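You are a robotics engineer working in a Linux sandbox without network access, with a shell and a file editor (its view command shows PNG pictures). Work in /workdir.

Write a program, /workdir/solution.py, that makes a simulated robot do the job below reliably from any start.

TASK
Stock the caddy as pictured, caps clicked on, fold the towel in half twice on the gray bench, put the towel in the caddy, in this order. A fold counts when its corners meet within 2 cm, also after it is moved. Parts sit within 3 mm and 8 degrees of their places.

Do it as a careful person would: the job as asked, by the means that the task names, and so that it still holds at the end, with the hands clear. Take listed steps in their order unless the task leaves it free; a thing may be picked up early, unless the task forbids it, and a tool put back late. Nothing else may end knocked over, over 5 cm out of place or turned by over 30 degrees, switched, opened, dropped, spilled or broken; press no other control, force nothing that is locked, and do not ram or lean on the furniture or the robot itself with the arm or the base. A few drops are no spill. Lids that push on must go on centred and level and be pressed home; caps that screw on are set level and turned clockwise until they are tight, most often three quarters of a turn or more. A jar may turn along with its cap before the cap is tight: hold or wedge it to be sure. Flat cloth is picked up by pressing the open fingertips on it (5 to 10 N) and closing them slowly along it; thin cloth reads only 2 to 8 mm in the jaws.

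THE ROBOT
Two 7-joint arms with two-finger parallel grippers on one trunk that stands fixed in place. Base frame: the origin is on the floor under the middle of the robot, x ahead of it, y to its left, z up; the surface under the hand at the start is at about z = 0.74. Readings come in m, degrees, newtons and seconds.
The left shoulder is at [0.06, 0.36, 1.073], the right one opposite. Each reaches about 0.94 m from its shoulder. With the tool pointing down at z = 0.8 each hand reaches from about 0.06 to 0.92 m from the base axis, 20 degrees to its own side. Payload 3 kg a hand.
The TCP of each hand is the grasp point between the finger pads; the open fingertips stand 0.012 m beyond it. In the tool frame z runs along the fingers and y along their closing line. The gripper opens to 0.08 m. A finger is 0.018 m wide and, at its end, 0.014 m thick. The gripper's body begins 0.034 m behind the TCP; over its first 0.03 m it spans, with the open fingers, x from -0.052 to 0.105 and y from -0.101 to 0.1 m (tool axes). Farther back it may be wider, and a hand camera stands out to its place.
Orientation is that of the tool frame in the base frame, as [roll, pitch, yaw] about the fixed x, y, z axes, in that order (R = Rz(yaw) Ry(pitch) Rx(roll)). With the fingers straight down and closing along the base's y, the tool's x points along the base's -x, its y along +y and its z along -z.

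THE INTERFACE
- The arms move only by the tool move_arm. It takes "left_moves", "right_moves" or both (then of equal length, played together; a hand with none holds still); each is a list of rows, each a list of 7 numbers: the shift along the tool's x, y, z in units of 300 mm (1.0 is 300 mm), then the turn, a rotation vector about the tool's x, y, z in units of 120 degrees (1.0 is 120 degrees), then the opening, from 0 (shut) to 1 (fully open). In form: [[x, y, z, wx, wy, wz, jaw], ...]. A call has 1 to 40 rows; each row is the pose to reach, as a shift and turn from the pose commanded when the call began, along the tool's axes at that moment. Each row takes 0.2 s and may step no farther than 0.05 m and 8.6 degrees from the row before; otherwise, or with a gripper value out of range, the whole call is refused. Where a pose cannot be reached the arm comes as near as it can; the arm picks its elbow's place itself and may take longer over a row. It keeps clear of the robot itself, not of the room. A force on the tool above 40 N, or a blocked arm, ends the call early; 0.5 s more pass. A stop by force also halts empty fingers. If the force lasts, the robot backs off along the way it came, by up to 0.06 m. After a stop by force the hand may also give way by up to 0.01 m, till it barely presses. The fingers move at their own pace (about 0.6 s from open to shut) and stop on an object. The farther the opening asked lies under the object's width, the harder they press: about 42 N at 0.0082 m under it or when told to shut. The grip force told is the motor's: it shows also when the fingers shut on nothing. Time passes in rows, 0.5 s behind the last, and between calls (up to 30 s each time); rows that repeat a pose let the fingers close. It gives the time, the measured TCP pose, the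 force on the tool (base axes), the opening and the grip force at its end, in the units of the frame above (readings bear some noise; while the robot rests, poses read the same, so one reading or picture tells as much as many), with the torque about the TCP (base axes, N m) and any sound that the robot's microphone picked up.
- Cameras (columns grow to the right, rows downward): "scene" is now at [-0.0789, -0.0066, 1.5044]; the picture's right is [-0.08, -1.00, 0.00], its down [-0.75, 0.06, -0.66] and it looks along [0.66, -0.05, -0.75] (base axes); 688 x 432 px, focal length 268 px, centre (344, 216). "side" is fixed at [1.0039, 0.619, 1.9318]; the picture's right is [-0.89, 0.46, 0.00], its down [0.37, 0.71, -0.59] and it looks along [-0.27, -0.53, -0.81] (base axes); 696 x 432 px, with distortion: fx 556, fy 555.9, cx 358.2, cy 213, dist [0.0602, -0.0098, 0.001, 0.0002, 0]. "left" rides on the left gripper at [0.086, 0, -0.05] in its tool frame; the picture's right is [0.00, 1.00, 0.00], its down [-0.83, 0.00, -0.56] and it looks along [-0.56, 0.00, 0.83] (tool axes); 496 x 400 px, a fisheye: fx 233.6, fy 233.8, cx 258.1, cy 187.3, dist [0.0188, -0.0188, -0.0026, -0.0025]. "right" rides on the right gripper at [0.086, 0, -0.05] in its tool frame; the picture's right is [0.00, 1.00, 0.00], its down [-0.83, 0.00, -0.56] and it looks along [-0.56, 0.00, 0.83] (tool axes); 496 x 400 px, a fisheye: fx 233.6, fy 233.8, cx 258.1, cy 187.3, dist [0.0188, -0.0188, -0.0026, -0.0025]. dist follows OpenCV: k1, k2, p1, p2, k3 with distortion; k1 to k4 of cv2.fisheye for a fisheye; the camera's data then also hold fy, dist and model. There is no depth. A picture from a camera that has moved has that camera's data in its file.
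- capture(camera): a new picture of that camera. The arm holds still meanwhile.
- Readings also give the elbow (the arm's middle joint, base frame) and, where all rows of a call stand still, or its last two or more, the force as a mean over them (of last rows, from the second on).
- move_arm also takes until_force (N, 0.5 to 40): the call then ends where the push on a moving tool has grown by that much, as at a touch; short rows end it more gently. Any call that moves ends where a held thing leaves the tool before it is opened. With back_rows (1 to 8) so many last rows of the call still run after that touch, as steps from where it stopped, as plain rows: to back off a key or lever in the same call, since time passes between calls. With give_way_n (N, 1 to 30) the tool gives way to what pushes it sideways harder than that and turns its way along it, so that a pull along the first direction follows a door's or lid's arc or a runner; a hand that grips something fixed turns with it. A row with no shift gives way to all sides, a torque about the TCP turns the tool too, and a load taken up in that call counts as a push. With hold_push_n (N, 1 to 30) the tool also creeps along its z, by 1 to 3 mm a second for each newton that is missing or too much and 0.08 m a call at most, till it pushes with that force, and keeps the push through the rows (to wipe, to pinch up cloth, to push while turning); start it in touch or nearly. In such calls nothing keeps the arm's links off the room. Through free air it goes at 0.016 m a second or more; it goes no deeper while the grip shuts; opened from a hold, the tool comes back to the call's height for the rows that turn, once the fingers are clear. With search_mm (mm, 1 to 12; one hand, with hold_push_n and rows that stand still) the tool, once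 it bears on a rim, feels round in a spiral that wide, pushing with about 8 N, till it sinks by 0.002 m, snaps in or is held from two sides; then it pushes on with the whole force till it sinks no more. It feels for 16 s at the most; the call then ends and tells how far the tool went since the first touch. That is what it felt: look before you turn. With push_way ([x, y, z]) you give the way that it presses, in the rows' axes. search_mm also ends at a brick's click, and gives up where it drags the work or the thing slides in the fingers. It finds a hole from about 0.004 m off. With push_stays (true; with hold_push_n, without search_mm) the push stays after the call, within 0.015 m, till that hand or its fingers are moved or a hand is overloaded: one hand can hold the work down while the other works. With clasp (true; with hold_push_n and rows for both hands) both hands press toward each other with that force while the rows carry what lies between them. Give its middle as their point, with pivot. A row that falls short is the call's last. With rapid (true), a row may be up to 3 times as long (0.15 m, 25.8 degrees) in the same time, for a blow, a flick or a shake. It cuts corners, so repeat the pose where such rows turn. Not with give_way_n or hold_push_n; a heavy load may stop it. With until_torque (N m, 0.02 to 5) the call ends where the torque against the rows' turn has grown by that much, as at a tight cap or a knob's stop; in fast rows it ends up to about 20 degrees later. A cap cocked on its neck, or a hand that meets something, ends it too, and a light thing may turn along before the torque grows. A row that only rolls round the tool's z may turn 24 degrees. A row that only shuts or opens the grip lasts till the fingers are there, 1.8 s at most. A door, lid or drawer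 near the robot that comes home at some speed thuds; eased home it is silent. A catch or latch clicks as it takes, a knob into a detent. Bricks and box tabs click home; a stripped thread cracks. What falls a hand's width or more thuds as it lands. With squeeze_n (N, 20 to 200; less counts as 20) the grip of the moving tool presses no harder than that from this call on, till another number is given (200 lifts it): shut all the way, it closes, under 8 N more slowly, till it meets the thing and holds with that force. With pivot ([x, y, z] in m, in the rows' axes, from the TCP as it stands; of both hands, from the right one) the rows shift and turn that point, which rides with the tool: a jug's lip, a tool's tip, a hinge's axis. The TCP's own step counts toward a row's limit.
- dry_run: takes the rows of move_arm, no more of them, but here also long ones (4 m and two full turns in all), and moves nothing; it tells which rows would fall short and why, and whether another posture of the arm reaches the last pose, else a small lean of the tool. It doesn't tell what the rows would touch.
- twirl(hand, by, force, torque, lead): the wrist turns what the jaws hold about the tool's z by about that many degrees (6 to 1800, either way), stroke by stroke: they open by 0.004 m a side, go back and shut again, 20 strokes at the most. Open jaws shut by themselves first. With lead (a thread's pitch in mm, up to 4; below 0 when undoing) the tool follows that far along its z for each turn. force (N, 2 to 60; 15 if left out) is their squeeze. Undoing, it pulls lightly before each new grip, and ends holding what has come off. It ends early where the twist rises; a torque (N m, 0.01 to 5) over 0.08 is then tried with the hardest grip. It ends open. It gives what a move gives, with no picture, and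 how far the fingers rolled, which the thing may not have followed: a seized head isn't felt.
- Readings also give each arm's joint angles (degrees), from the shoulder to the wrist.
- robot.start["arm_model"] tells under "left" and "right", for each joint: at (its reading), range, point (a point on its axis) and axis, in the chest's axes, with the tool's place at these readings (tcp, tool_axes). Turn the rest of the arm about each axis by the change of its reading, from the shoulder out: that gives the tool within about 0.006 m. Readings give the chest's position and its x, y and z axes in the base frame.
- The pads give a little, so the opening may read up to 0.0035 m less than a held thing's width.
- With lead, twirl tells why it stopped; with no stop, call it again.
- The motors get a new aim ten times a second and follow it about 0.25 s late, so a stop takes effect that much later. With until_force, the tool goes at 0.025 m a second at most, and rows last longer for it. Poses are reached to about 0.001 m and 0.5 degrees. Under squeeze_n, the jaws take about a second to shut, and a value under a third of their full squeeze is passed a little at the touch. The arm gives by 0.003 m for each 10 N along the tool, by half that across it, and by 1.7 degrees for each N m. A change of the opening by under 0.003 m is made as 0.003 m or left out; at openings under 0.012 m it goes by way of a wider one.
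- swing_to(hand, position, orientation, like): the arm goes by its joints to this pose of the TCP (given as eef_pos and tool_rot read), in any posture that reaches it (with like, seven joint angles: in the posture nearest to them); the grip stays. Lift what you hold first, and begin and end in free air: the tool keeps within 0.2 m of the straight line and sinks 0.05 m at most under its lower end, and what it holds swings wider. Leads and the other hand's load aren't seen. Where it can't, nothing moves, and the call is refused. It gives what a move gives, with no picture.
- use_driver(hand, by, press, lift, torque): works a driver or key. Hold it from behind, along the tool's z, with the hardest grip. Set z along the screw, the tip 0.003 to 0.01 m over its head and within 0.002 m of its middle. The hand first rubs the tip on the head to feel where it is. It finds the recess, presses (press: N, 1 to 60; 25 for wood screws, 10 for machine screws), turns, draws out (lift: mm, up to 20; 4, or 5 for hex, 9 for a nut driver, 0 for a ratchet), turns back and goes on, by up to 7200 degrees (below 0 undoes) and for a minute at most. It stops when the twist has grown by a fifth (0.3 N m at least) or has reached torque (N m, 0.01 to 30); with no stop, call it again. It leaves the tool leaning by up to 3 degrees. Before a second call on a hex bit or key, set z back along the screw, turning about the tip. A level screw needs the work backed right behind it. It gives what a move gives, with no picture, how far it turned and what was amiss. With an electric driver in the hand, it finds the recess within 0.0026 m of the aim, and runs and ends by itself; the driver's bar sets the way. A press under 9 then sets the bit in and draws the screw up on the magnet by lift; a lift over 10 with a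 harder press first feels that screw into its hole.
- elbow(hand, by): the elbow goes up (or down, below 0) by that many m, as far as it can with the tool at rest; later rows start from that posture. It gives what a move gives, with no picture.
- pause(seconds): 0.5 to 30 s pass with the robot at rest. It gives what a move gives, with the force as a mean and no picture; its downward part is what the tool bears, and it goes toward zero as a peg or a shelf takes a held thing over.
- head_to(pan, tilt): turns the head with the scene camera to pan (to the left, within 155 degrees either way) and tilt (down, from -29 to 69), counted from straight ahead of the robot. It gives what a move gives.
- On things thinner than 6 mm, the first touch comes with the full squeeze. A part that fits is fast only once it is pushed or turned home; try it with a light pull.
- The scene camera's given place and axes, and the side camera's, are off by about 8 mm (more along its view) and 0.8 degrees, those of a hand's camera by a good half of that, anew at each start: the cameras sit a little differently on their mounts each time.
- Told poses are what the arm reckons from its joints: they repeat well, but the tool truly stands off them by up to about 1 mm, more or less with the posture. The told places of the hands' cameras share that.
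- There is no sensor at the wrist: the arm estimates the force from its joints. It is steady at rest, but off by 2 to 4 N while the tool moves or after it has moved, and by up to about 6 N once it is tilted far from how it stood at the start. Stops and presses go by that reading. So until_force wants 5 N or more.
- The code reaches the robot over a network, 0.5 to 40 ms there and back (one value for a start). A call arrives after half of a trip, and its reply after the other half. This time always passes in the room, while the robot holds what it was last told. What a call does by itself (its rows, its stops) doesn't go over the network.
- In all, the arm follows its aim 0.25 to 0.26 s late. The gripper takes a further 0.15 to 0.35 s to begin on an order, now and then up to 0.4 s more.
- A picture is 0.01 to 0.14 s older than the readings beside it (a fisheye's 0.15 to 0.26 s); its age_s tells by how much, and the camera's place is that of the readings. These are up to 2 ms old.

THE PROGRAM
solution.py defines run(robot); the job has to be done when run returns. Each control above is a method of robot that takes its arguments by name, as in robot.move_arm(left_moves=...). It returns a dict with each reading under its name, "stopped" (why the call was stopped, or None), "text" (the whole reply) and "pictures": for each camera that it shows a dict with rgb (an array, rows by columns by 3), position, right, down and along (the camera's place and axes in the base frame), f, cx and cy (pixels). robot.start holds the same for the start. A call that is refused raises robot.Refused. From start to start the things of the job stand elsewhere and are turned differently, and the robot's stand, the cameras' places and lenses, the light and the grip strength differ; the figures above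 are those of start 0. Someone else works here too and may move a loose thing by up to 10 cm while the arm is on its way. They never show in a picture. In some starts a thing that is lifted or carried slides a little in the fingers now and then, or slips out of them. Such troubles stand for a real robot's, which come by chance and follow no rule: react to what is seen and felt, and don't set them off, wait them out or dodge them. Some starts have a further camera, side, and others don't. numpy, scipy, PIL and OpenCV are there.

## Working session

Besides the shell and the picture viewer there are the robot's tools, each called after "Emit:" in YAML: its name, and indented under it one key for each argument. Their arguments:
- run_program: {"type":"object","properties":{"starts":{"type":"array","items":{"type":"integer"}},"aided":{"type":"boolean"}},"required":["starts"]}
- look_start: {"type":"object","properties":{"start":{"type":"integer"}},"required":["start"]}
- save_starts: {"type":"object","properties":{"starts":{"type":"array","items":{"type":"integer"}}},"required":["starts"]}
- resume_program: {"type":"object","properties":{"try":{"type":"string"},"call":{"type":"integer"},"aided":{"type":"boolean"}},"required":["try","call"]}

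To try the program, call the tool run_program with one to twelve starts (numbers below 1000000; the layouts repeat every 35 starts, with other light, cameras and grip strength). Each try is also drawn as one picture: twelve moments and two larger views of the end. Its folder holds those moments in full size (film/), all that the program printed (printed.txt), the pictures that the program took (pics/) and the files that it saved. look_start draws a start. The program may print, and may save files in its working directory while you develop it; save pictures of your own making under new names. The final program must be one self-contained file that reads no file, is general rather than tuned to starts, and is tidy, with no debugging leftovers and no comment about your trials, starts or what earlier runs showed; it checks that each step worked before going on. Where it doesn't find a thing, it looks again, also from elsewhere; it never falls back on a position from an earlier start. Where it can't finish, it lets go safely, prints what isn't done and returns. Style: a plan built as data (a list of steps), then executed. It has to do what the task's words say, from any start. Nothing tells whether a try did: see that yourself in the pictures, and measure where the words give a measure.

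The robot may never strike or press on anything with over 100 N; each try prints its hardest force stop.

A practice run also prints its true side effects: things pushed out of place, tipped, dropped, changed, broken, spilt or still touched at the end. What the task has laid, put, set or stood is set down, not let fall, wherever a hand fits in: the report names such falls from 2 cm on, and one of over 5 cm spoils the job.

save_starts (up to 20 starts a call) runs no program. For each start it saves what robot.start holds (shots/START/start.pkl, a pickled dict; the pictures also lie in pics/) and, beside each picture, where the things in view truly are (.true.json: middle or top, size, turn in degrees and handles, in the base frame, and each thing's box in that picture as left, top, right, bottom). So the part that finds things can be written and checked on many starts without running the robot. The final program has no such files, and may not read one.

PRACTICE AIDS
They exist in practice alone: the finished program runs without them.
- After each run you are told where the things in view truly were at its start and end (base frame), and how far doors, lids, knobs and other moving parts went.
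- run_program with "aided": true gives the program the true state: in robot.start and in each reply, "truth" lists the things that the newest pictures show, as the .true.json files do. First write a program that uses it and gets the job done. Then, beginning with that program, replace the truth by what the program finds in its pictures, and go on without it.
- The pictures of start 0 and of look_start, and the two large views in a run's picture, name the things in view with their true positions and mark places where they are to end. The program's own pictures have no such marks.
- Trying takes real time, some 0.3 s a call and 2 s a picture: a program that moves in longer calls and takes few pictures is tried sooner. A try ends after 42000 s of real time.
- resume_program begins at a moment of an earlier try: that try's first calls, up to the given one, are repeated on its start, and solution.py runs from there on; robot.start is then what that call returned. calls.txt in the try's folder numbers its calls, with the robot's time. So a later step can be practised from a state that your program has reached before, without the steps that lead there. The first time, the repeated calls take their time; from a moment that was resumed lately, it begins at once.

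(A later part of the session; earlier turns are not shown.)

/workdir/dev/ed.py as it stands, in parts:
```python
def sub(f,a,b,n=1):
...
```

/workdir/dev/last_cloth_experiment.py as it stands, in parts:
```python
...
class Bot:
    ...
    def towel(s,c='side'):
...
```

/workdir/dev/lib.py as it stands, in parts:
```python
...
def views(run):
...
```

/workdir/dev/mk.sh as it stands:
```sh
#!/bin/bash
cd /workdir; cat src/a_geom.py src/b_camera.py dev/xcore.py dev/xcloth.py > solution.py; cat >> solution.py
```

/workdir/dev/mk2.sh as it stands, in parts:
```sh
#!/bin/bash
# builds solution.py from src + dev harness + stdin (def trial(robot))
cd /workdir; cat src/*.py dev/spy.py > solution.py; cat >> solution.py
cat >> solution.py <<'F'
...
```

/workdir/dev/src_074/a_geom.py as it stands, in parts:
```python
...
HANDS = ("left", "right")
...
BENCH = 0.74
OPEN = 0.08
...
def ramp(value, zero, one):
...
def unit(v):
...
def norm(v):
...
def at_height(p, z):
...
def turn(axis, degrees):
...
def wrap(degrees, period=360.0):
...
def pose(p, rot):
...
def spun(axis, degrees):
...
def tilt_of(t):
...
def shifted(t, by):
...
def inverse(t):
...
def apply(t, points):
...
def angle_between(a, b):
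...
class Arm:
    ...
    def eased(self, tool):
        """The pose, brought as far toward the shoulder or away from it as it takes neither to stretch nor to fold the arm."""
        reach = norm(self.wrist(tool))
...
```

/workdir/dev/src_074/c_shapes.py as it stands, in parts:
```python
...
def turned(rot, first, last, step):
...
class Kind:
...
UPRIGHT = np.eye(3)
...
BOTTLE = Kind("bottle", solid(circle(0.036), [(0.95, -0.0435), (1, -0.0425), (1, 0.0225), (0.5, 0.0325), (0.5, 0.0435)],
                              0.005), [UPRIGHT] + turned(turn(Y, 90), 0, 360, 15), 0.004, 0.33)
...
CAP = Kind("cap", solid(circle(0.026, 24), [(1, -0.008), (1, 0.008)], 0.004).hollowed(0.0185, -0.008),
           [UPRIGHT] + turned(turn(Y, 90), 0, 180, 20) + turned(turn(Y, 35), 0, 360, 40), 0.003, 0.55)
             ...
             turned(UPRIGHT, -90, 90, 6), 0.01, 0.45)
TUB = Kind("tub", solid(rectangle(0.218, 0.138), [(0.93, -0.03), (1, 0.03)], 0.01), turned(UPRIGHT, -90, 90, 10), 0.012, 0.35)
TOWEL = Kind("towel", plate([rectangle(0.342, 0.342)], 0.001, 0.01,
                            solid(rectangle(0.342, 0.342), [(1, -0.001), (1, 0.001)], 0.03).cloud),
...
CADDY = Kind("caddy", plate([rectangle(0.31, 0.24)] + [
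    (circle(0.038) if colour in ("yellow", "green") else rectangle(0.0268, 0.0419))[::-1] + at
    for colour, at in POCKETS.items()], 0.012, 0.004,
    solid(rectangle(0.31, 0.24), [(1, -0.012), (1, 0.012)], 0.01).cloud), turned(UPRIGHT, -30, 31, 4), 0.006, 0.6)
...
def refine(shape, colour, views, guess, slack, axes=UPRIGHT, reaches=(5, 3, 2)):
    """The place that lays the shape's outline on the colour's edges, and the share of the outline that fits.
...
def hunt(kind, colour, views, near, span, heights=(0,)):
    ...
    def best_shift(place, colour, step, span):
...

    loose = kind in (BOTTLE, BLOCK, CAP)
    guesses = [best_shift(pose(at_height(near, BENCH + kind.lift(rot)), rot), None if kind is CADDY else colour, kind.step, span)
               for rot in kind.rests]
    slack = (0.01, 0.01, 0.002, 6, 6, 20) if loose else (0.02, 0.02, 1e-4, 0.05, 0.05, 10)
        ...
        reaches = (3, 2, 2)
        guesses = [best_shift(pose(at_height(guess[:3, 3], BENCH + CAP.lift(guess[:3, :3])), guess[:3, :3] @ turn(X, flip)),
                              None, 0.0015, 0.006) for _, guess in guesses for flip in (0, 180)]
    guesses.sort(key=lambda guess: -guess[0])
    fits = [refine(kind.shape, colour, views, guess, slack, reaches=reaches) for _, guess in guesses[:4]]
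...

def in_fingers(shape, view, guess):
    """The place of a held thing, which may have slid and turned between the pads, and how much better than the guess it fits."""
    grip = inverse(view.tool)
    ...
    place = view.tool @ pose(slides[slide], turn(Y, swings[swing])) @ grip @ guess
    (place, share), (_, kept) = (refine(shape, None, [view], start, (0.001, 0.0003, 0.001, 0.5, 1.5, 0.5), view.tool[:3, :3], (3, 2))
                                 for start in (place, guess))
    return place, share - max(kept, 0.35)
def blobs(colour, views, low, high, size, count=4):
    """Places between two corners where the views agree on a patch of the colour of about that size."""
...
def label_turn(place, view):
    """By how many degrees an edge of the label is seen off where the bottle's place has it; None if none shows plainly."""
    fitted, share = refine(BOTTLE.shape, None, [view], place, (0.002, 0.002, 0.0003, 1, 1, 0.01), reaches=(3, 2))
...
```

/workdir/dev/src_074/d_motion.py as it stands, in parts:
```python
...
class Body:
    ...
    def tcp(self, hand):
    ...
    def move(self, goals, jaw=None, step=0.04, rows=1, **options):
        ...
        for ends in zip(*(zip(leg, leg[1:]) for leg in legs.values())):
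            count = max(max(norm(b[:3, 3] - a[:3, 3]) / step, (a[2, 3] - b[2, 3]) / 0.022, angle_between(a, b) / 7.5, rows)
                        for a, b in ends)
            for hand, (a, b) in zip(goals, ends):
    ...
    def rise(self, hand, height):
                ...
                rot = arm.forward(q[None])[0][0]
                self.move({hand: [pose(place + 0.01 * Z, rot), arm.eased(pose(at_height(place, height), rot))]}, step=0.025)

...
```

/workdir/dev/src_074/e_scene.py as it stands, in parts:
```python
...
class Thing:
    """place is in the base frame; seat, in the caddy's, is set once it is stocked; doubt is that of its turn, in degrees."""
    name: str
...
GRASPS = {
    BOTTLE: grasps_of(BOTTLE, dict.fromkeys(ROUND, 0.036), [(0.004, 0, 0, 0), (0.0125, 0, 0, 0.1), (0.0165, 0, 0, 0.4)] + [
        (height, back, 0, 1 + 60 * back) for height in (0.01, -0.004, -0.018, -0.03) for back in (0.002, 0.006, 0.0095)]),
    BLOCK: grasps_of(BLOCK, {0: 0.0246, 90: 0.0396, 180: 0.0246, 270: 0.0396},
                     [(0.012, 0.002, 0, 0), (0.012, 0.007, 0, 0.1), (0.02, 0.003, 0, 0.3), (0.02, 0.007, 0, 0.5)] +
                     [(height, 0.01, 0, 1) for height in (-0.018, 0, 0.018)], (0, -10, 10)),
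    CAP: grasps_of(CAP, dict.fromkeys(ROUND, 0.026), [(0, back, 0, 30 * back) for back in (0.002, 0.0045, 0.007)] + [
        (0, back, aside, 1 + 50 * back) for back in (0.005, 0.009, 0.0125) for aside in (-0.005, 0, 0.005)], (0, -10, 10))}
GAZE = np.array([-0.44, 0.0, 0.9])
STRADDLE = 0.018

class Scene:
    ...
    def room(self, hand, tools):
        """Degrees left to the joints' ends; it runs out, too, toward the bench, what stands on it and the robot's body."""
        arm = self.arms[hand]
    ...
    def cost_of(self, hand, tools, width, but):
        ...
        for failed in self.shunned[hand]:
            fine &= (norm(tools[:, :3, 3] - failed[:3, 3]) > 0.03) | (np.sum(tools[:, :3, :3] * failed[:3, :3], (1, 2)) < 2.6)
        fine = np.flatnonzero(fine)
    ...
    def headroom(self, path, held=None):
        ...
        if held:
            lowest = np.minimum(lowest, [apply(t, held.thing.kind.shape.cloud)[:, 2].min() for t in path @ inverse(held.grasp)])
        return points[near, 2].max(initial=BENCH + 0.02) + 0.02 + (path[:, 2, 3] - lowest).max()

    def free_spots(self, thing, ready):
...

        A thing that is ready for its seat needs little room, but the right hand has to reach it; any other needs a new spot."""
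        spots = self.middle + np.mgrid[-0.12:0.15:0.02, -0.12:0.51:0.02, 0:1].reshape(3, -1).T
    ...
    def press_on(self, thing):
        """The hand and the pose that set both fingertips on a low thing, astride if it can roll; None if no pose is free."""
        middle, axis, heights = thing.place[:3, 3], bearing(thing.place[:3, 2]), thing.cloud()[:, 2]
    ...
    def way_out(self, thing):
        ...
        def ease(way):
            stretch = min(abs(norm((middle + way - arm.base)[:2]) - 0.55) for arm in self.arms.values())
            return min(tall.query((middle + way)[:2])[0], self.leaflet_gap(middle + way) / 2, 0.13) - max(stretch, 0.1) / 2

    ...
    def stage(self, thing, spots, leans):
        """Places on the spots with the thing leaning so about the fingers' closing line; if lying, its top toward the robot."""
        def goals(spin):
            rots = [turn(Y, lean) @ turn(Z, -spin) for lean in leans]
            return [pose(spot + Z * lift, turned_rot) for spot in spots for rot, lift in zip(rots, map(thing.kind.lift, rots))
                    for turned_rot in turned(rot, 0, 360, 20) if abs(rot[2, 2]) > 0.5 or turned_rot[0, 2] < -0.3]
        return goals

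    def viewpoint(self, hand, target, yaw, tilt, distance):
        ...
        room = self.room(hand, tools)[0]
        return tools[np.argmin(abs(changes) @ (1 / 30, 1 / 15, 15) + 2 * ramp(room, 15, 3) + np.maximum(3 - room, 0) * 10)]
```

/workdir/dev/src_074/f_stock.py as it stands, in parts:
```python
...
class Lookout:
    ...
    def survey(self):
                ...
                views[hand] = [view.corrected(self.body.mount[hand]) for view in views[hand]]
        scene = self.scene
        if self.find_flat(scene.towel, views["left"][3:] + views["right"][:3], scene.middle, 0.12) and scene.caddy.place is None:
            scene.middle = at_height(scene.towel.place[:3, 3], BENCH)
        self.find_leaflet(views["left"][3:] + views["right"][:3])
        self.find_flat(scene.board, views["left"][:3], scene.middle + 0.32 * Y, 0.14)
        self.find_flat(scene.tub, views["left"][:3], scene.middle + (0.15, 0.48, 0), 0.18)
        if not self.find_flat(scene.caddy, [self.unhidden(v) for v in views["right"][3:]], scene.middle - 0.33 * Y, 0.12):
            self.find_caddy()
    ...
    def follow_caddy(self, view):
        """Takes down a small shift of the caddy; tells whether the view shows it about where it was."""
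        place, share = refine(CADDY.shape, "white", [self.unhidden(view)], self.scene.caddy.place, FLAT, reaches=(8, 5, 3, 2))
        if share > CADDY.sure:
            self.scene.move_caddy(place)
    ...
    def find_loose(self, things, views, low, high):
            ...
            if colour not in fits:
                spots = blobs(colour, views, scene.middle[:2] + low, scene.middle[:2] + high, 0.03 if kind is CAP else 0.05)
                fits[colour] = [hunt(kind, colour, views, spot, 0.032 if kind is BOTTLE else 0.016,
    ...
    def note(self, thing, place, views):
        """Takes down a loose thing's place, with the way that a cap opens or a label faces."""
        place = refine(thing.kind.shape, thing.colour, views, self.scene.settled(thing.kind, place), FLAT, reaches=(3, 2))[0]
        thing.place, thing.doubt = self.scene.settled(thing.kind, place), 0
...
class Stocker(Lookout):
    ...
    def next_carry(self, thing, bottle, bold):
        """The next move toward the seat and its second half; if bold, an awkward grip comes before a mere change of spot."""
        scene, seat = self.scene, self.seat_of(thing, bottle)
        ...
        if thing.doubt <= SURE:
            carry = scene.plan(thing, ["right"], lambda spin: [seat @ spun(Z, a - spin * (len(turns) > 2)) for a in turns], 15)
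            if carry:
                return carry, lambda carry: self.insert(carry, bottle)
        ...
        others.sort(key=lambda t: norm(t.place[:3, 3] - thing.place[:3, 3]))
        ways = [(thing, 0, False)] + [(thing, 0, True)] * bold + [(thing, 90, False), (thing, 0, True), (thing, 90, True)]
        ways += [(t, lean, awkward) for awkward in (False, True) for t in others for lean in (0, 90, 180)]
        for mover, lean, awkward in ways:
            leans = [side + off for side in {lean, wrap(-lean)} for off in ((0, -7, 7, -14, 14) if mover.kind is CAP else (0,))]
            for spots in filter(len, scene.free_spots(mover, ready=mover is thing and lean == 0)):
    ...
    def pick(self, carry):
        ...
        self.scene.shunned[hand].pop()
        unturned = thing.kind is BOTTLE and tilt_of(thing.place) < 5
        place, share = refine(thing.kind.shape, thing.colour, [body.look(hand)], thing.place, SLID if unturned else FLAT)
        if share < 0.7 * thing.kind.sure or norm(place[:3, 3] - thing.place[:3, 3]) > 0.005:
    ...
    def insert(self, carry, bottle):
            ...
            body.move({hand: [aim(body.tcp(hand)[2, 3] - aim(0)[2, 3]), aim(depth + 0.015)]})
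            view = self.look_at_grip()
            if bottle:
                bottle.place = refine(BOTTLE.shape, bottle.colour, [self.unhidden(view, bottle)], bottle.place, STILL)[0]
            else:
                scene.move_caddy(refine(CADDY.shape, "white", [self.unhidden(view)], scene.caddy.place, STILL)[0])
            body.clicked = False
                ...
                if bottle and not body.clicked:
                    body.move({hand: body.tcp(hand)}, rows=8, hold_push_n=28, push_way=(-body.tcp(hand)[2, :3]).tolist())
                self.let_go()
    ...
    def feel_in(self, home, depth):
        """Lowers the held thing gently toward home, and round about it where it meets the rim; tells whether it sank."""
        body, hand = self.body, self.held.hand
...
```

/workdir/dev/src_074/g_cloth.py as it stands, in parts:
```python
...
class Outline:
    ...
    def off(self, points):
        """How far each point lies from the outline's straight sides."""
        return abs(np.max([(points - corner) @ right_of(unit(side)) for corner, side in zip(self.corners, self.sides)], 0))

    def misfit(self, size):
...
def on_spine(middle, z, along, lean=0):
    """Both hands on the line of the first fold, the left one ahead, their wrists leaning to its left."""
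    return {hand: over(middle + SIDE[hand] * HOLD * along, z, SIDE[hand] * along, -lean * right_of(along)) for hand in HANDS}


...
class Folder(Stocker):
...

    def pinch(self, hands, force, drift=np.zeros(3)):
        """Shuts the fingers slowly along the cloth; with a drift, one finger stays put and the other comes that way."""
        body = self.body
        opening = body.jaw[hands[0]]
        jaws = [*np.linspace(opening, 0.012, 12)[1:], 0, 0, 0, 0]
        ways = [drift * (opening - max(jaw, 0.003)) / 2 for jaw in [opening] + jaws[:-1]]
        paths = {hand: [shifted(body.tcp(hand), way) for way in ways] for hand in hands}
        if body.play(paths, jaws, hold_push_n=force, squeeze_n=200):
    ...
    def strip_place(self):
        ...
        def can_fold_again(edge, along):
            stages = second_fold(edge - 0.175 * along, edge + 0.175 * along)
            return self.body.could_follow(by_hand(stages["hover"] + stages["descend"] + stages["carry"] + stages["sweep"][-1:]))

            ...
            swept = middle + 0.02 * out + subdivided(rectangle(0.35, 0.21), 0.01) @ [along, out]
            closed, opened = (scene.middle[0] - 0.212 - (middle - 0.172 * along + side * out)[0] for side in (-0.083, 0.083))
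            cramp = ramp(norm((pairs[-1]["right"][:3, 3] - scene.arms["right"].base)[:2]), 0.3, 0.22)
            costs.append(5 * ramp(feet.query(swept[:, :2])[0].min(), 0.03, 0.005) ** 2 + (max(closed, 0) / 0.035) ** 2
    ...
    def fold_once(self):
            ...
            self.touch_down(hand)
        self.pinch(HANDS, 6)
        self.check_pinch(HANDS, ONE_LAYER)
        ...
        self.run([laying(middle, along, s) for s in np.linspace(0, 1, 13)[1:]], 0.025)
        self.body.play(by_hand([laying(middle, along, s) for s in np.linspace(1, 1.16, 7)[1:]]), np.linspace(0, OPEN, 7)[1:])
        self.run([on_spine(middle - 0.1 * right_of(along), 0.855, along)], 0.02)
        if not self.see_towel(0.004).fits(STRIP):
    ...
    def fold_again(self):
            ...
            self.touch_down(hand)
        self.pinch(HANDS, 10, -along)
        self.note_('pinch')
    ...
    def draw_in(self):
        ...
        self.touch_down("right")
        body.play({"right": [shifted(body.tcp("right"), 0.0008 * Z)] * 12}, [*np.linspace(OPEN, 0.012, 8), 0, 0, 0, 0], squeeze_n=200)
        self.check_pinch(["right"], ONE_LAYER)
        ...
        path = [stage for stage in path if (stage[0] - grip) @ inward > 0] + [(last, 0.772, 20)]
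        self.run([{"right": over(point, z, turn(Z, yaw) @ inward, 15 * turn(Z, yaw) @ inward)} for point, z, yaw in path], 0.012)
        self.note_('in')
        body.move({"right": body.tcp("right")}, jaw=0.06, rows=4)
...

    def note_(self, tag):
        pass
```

```bash
cd /workdir && cat > dev/tidy1.py <<'E'
exec(open('/workdir/dev/ed.py').read())
def s(f,a,b): sub('src/'+f,a,b,1)
s('a_geom.py','"""The pose, brought as far toward the shoulder or away from it as it takes neither to stretch nor to fold the arm."""',
 '"""The pose, brought toward the shoulder or away from it till the arm neither stretches nor folds."""')
s('c_shapes.py','[(0.93, -0.03), (1, 0.03)], 0.01), turned(UPRIGHT, -90, 90, 10), 0.012, 0.35)','[(0.93, -0.03), (1, 0.03)], 0.01),\n           turned(UPRIGHT, -90, 90, 10), 0.012, 0.35)')
s('c_shapes.py','''rot), None if kind is CADDY else colour, kind.step, span)
               for rot in kind.rests]''','''rot), None if kind is CADDY else colour,
                          kind.step, span) for rot in kind.rests]''')
s('c_shapes.py','''        guesses = [best_shift(pose(at_height(guess[:3, 3], BENCH + CAP.lift(guess[:3, :3])), guess[:3, :3] @ turn(X, flip)),
                              None, 0.0015, 0.006) for _, guess in guesses for flip in (0, 180)]''',
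'''        guesses = [best_shift(pose(at_height(guess[:3, 3], BENCH + CAP.lift(guess[:3, :3])),
                                   guess[:3, :3] @ turn(X, flip)), None, 0.0015, 0.006)
                   for _, guess in guesses for flip in (0, 180)]''')
s('c_shapes.py','"""The place of a held thing, which may have slid and turned between the pads, and how much better than the guess it fits."""',
 '"""The place of a held thing that may have slid between the pads, and how much better than the guess it fits."""')
s('c_shapes.py','''    (place, share), (_, kept) = (refine(shape, None, [view], start, (0.001, 0.0003, 0.001, 0.5, 1.5, 0.5), view.tool[:3, :3], (3, 2))
''','''    slack = (0.001, 0.0003, 0.001, 0.5, 1.5, 0.5)
    (place, share), (_, kept) = (refine(shape, None, [view], start, slack, view.tool[:3, :3], (3, 2))
''')
s('c_shapes.py','"""By how many degrees an edge of the label is seen off where the bottle\'s place has it; None if none shows plainly."""',
 '"""By how many degrees an edge of the label is seen off where the place has it; None if none shows plainly."""')
s('d_motion.py','''(a[2, 3] - b[2, 3]) / 0.022, angle_between(a, b) / 7.5, rows)
                        for a, b in ends)''','''(a[2, 3] - b[2, 3]) / 0.022,
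                            angle_between(a, b) / 7.5, rows) for a, b in ends)''')
s('d_motion.py','''                self.move({hand: [pose(place + 0.01 * Z, rot), arm.eased(pose(at_height(place, height), rot))]}, step=0.025)''',
'''                path = [pose(place + 0.01 * Z, rot), arm.eased(pose(at_height(place, height), rot))]
                self.move({hand: path}, step=0.025)''')
s('e_scene.py','''"""place is in the base frame; seat, in the caddy's, is set once it is stocked; doubt is that of its turn, in degrees."""''',
'''"""place is in the base frame; seat, in the caddy's, is set once it is stocked; doubt is of its turn, in degrees."""''')
s('e_scene.py','''    BOTTLE: grasps_of(BOTTLE, dict.fromkeys(ROUND, 0.036), [(0.004, 0, 0, 0), (0.0125, 0, 0, 0.1), (0.0165, 0, 0, 0.4)] + [
        (height, back, 0, 1 + 60 * back) for height in (0.01, -0.004, -0.018, -0.03) for back in (0.002, 0.006, 0.0095)]),''',
'''    BOTTLE: grasps_of(BOTTLE, dict.fromkeys(ROUND, 0.036),
                      [(0.004, 0, 0, 0), (0.0125, 0, 0, 0.1), (0.0165, 0, 0, 0.4)] +
                      [(height, back, 0, 1 + 60 * back) for height in (0.01, -0.004, -0.018, -0.03)
                       for back in (0.002, 0.006, 0.0095)]),''')
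s('e_scene.py','''    CAP: grasps_of(CAP, dict.fromkeys(ROUND, 0.026), [(0, back, 0, 30 * back) for back in (0.002, 0.0045, 0.007)] + [
        (0, back, aside, 1 + 50 * back) for back in (0.005, 0.009, 0.0125) for aside in (-0.005, 0, 0.005)], (0, -10, 10))}''',
'''    CAP: grasps_of(CAP, dict.fromkeys(ROUND, 0.026),
                   [(0, back, 0, 30 * back) for back in (0.002, 0.0045, 0.007)] +
                   [(0, back, aside, 1 + 50 * back) for back in (0.005, 0.009, 0.0125) for aside in (-0.005, 0, 0.005)],
                   (0, -10, 10))}''')
s('e_scene.py','''"""Degrees left to the joints' ends; it runs out, too, toward the bench, what stands on it and the robot's body."""''',
'''"""Degrees left to the joints' ends; it runs out, too, toward the bench, the things and the robot's body."""''')
s('e_scene.py','''            fine &= (norm(tools[:, :3, 3] - failed[:3, 3]) > 0.03) | (np.sum(tools[:, :3, :3] * failed[:3, :3], (1, 2)) < 2.6)''',
'''            fine &= ((norm(tools[:, :3, 3] - failed[:3, 3]) > 0.03)
                     | (np.sum(tools[:, :3, :3] * failed[:3, :3], (1, 2)) < 2.6))''')
s('e_scene.py','''[apply(t, held.thing.kind.shape.cloud)[:, 2].min() for t in path @ inverse(held.grasp)])''',
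'''[apply(t, held.thing.kind.shape.cloud)[:, 2].min()
                                         for t in path @ inverse(held.grasp)])''')
s('e_scene.py','''A thing that is ready for its seat needs little room, but the right hand has to reach it; any other needs a new spot."""''',
'''A thing that is ready for its seat needs little room, in the right hand's reach; any other needs a new spot."""''')
s('e_scene.py','''"""The hand and the pose that set both fingertips on a low thing, astride if it can roll; None if no pose is free."""''',
'''"""The hand and the pose (None if none is free) that set both fingertips on a low thing, astride if it rolls."""''')
s('e_scene.py','''            return min(tall.query((middle + way)[:2])[0], self.leaflet_gap(middle + way) / 2, 0.13) - max(stretch, 0.1) / 2''',
'''            room = min(tall.query((middle + way)[:2])[0], self.leaflet_gap(middle + way) / 2, 0.13)
            return room - max(stretch, 0.1) / 2''')
s('e_scene.py','''"""Places on the spots with the thing leaning so about the fingers' closing line; if lying, its top toward the robot."""''',
'''"""Places on the spots, the thing leaning so about the fingers' closing line; if lying, its top to the robot."""''')
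s('e_scene.py','''            return [pose(spot + Z * lift, turned_rot) for spot in spots for rot, lift in zip(rots, map(thing.kind.lift, rots))
''','''            return [pose(spot + Z * lift, turned_rot) for spot in spots
                    for rot, lift in zip(rots, map(thing.kind.lift, rots))
''')
s('e_scene.py','''        return tools[np.argmin(abs(changes) @ (1 / 30, 1 / 15, 15) + 2 * ramp(room, 15, 3) + np.maximum(3 - room, 0) * 10)]''',
'''        costs = abs(changes) @ (1 / 30, 1 / 15, 15) + 2 * ramp(room, 15, 3) + np.maximum(3 - room, 0) * 10
        return tools[costs.argmin()]''')
s('f_stock.py','''        scene = self.scene
        if self.find_flat(scene.towel, views["left"][3:] + views["right"][:3], scene.middle, 0.12) and scene.caddy.place is None:
            scene.middle = at_height(scene.towel.place[:3, 3], BENCH)
        self.find_leaflet(views["left"][3:] + views["right"][:3])
''','''        scene, inner = self.scene, views["left"][3:] + views["right"][:3]
        if self.find_flat(scene.towel, inner, scene.middle, 0.12) and scene.caddy.place is None:
            scene.middle = at_height(scene.towel.place[:3, 3], BENCH)
        self.find_leaflet(inner)
''')
s('f_stock.py','''        if not self.find_flat(scene.caddy, [self.unhidden(v) for v in views["right"][3:]], scene.middle - 0.33 * Y, 0.12):''',
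'''        outer = [self.unhidden(view) for view in views["right"][3:]]
        if not self.find_flat(scene.caddy, outer, scene.middle - 0.33 * Y, 0.12):''')
s('f_stock.py','''        place, share = refine(CADDY.shape, "white", [self.unhidden(view)], self.scene.caddy.place, FLAT, reaches=(8, 5, 3, 2))''',
'''        place, share = refine(CADDY.shape, "white", [self.unhidden(view)], self.scene.caddy.place, FLAT,
                              reaches=(8, 5, 3, 2))''')
s('f_stock.py','''                spots = blobs(colour, views, scene.middle[:2] + low, scene.middle[:2] + high, 0.03 if kind is CAP else 0.05)''',
'''                size = 0.03 if kind is CAP else 0.05
                spots = blobs(colour, views, scene.middle[:2] + low, scene.middle[:2] + high, size)''')
s('f_stock.py','''        place = refine(thing.kind.shape, thing.colour, views, self.scene.settled(thing.kind, place), FLAT, reaches=(3, 2))[0]''',
'''        place = self.scene.settled(thing.kind, place)
        place = refine(thing.kind.shape, thing.colour, views, place, FLAT, reaches=(3, 2))[0]''')
s('f_stock.py','"""The next move toward the seat and its second half; if bold, an awkward grip comes before a mere change of spot."""',
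 '"""The next move toward the seat and its second half; if bold, an awkward grip comes before a change of spot."""')
s('f_stock.py','''            carry = scene.plan(thing, ["right"], lambda spin: [seat @ spun(Z, a - spin * (len(turns) > 2)) for a in turns], 15)''',
'''            carry = scene.plan(thing, ["right"],
                               lambda spin: [seat @ spun(Z, a - spin * (thing.kind is CAP)) for a in turns], 15)''')
s('f_stock.py','''        ways = [(thing, 0, False)] + [(thing, 0, True)] * bold + [(thing, 90, False), (thing, 0, True), (thing, 90, True)]
''','''        ways = [(thing, 0, False)] + [(thing, 0, True)] * bold
        ways += [(thing, 90, False), (thing, 0, True), (thing, 90, True)]
''')
s('f_stock.py','''            leans = [side + off for side in {lean, wrap(-lean)} for off in ((0, -7, 7, -14, 14) if mover.kind is CAP else (0,))]''',
'''            offs = (0, -7, 7, -14, 14) if mover.kind is CAP else (0,)
            leans = [side + off for side in {lean, wrap(-lean)} for off in offs]''')
s('f_stock.py','''        unturned = thing.kind is BOTTLE and tilt_of(thing.place) < 5
        place, share = refine(thing.kind.shape, thing.colour, [body.look(hand)], thing.place, SLID if unturned else FLAT)''',
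'''        slack = SLID if thing.kind is BOTTLE and tilt_of(thing.place) < 5 else FLAT
        place, share = refine(thing.kind.shape, thing.colour, [body.look(hand)], thing.place, slack)''')
s('f_stock.py','''            view = self.look_at_grip()
            if bottle:
                bottle.place = refine(BOTTLE.shape, bottle.colour, [self.unhidden(view, bottle)], bottle.place, STILL)[0]
            else:
                scene.move_caddy(refine(CADDY.shape, "white", [self.unhidden(view)], scene.caddy.place, STILL)[0])''',
'''            view = self.unhidden(self.look_at_grip(), bottle)
            if bottle:
                bottle.place = refine(BOTTLE.shape, bottle.colour, [view], bottle.place, STILL)[0]
            else:
                scene.move_caddy(refine(CADDY.shape, "white", [view], scene.caddy.place, STILL)[0])''')
s('f_stock.py','''                    body.move({hand: body.tcp(hand)}, rows=8, hold_push_n=28, push_way=(-body.tcp(hand)[2, :3]).tolist())''',
'''                    tool = body.tcp(hand)
                    body.move({hand: tool}, rows=8, hold_push_n=28, push_way=(-tool[2, :3]).tolist())''')
s('f_stock.py','"""Lowers the held thing gently toward home, and round about it where it meets the rim; tells whether it sank."""',
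 '"""Lowers the held thing gently toward home, and round about where it meets the rim; tells whether it sank."""')
s('g_cloth.py','''        return abs(np.max([(points - corner) @ right_of(unit(side)) for corner, side in zip(self.corners, self.sides)], 0))''',
'''        return abs(np.max([(points - corner) @ right_of(unit(side))
                           for corner, side in zip(self.corners, self.sides)], 0))''')
s('g_cloth.py','''SIDE[hand] * along, -lean * right_of(along)) for hand in HANDS}''','''SIDE[hand] * along, -lean * right_of(along))
            for hand in HANDS}''')
s('g_cloth.py','''            return self.body.could_follow(by_hand(stages["hover"] + stages["descend"] + stages["carry"] + stages["sweep"][-1:]))''',
'''            way = stages["hover"] + stages["descend"] + stages["carry"] + stages["sweep"][-1:]
            return self.body.could_follow(by_hand(way))''')
s('g_cloth.py','''(middle - 0.172 * along + side * out)[0] for side in (-0.083, 0.083))''','''(middle - 0.172 * along + side * out)[0]
                              for side in (-0.083, 0.083))''')
s('g_cloth.py','''np.linspace(1, 1.16, 7)[1:]]), np.linspace(0, OPEN, 7)[1:])''','''np.linspace(1, 1.16, 7)[1:]]),
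                       np.linspace(0, OPEN, 7)[1:])''')
s('g_cloth.py','''        body.play({"right": [shifted(body.tcp("right"), 0.0008 * Z)] * 12}, [*np.linspace(OPEN, 0.012, 8), 0, 0, 0, 0], squeeze_n=200)''',
'''        jaws = [*np.linspace(OPEN, 0.012, 8), 0, 0, 0, 0]
        body.play({"right": [shifted(body.tcp("right"), 0.0008 * Z)] * len(jaws)}, jaws, squeeze_n=200)''')
s('g_cloth.py','''15 * turn(Z, yaw) @ inward)} for point, z, yaw in path], 0.012)''','''15 * turn(Z, yaw) @ inward)}
                  for point, z, yaw in path], 0.012)''')
s('g_cloth.py','''    def pinch(self, hands, force, drift=np.zeros(3)):
        """Shuts the fingers slowly along the cloth; with a drift, one finger stays put and the other comes that way."""
        body = self.body
        opening = body.jaw[hands[0]]''','''    def pinch(self, force, drift=np.zeros(3)):
        """Shuts both hands slowly along the cloth; with a drift, one finger stays put and the other comes that way."""
        body = self.body
        opening = body.jaw["left"]''')
s('g_cloth.py','''for way in ways] for hand in hands}''','''for way in ways] for hand in HANDS}''')
s('g_cloth.py','self.pinch(HANDS, 6)','self.pinch(6)')
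s('g_cloth.py','self.pinch(HANDS, 10, -along)','self.pinch(10, -along)')
E
python dev/tidy1.py; awk 'length>120 {print FILENAME":"FNR":"length": "$0}' src/*.py | cut -c5-
cat > dev/final.sh <<'E'
#!/bin/bash
# builds the final solution.py
cd /workdir
python - <<'P'
import glob,re,ast
s=''.join(open(f).read() for f in sorted(glob.glob('src/*.py')))
s=s.replace('\n    def note_(self, tag):\n        pass\n','')
s=re.sub(r"\n *self\.note_\([^\n]*\)",'',s)
assert 'note_' not in s
ast.parse(s); open('solution.py','w').write(s)
print(len(s.split('\n')),'lines; longest',max(map(len,s.split('\n'))))
P
E
chmod +x dev/final.sh; dev/final.sh; grep -n "#" solution.py | grep -v -- "-----"
```

```text
2062 lines; longest 120
191:# hue from, hue to, saturation from, saturation to
347:# Edges of the open finger pads in the tool frame, and the ways that lead off the pads.
1124:# Where each hand looks, from the towel's middle: (ahead, to the left), yaw, tilt, distance.
```

```bash
cd /workdir && python - <<'E'
import ast,re,collections
s=open('solution.py').read(); t=ast.parse(s)
words=collections.Counter(re.findall(r'[A-Za-z_]\w*',s))
for n in ast.walk(t):
    if isinstance(n,(ast.FunctionDef,ast.ClassDef)) and words[n.name]<2 and not n.name.startswith('__'): print('unused',n.name)
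for n in t.body:
    if isinstance(n,ast.Assign):
        for x in ast.walk(n.targets[0]):
            if isinstance(x,ast.Name) and words[x.id]<2: print('unused',x.id)
# undefined globals
import builtins,symtable
g={}; exec(compile(s,'s','exec'),g)
def walk(tb):
    for sy in tb.get_symbols():
        if sy.is_global() and sy.is_referenced() and sy.get_name() not in g and not hasattr(builtins,sy.get_name()): print('undefined',sy.get_name(),tb.get_name())
        if tb.get_type()=='function' and sy.is_local() and not sy.is_referenced() and not sy.get_name().startswith(('_','.')) and sy.get_name()!='self':
            if not any(sy.get_name() in [z.get_name() for z in c.get_symbols()] for c in tb.get_children()): print('unused local',sy.get_name(),tb.get_name())
    for c in tb.get_children(): walk(c)
walk(symtable.symtable(s,'s','exec'))
print('truth' in s, 'open(' in s)
E
ls runs | tail -3; ls runs/$(ls runs | tail -1)
```

```text
undefined s top
undefined y top
undefined z top
undefined way top
undefined rot top
undefined r top
undefined colour top
undefined at top
undefined height top
undefined back top
undefined aside top
unused local link uncovered
unused local s uncovered
unused local least outline
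unused local mount on_bench
unused local out on_bench
unused local now errors
unused local step subdivided
unused local z plate
unused local step plate
unused local rot turned
unused local near hunt
unused local best_shift hunt
unused local slack hunt
unused local reaches hunt
unused local points in_fingers
unused local outs in_fingers
unused local z blobs
unused local by shift
unused local a route
unused local b route
unused local height travel
unused local x gap_to
unused local y gap_to
unused local z gap_to
unused local cost grasps_of
unused local width grasps_of
unused local but obstacles
unused local post room
unused local axis press_on
unused local top press_on
unused local spin goals
unused local rots goals
unused local yaw viewpoint
unused local tilt viewpoint
unused local distance viewpoint
unused local inward viewpoint
unused local taken find_loose
unused local offs next_carry
unused local spin lambda
unused local spin lambda
unused local points off
unused local middle on_spine
unused local z on_spine
unused local along on_spine
unused local lean on_spine
unused local start second_fold
unused local end second_fold
unused local height see_towel
unused local drift pinch
unused local ways pinch
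unused local goal slide
unused local inward slide
unused local yaw slide
unused local attempt line_up
False False
074_start1186
074_start1187
074_start1188
calls.pkl
calls.txt
film
film.png
log.txt
pics
printed.txt
solution.py
```

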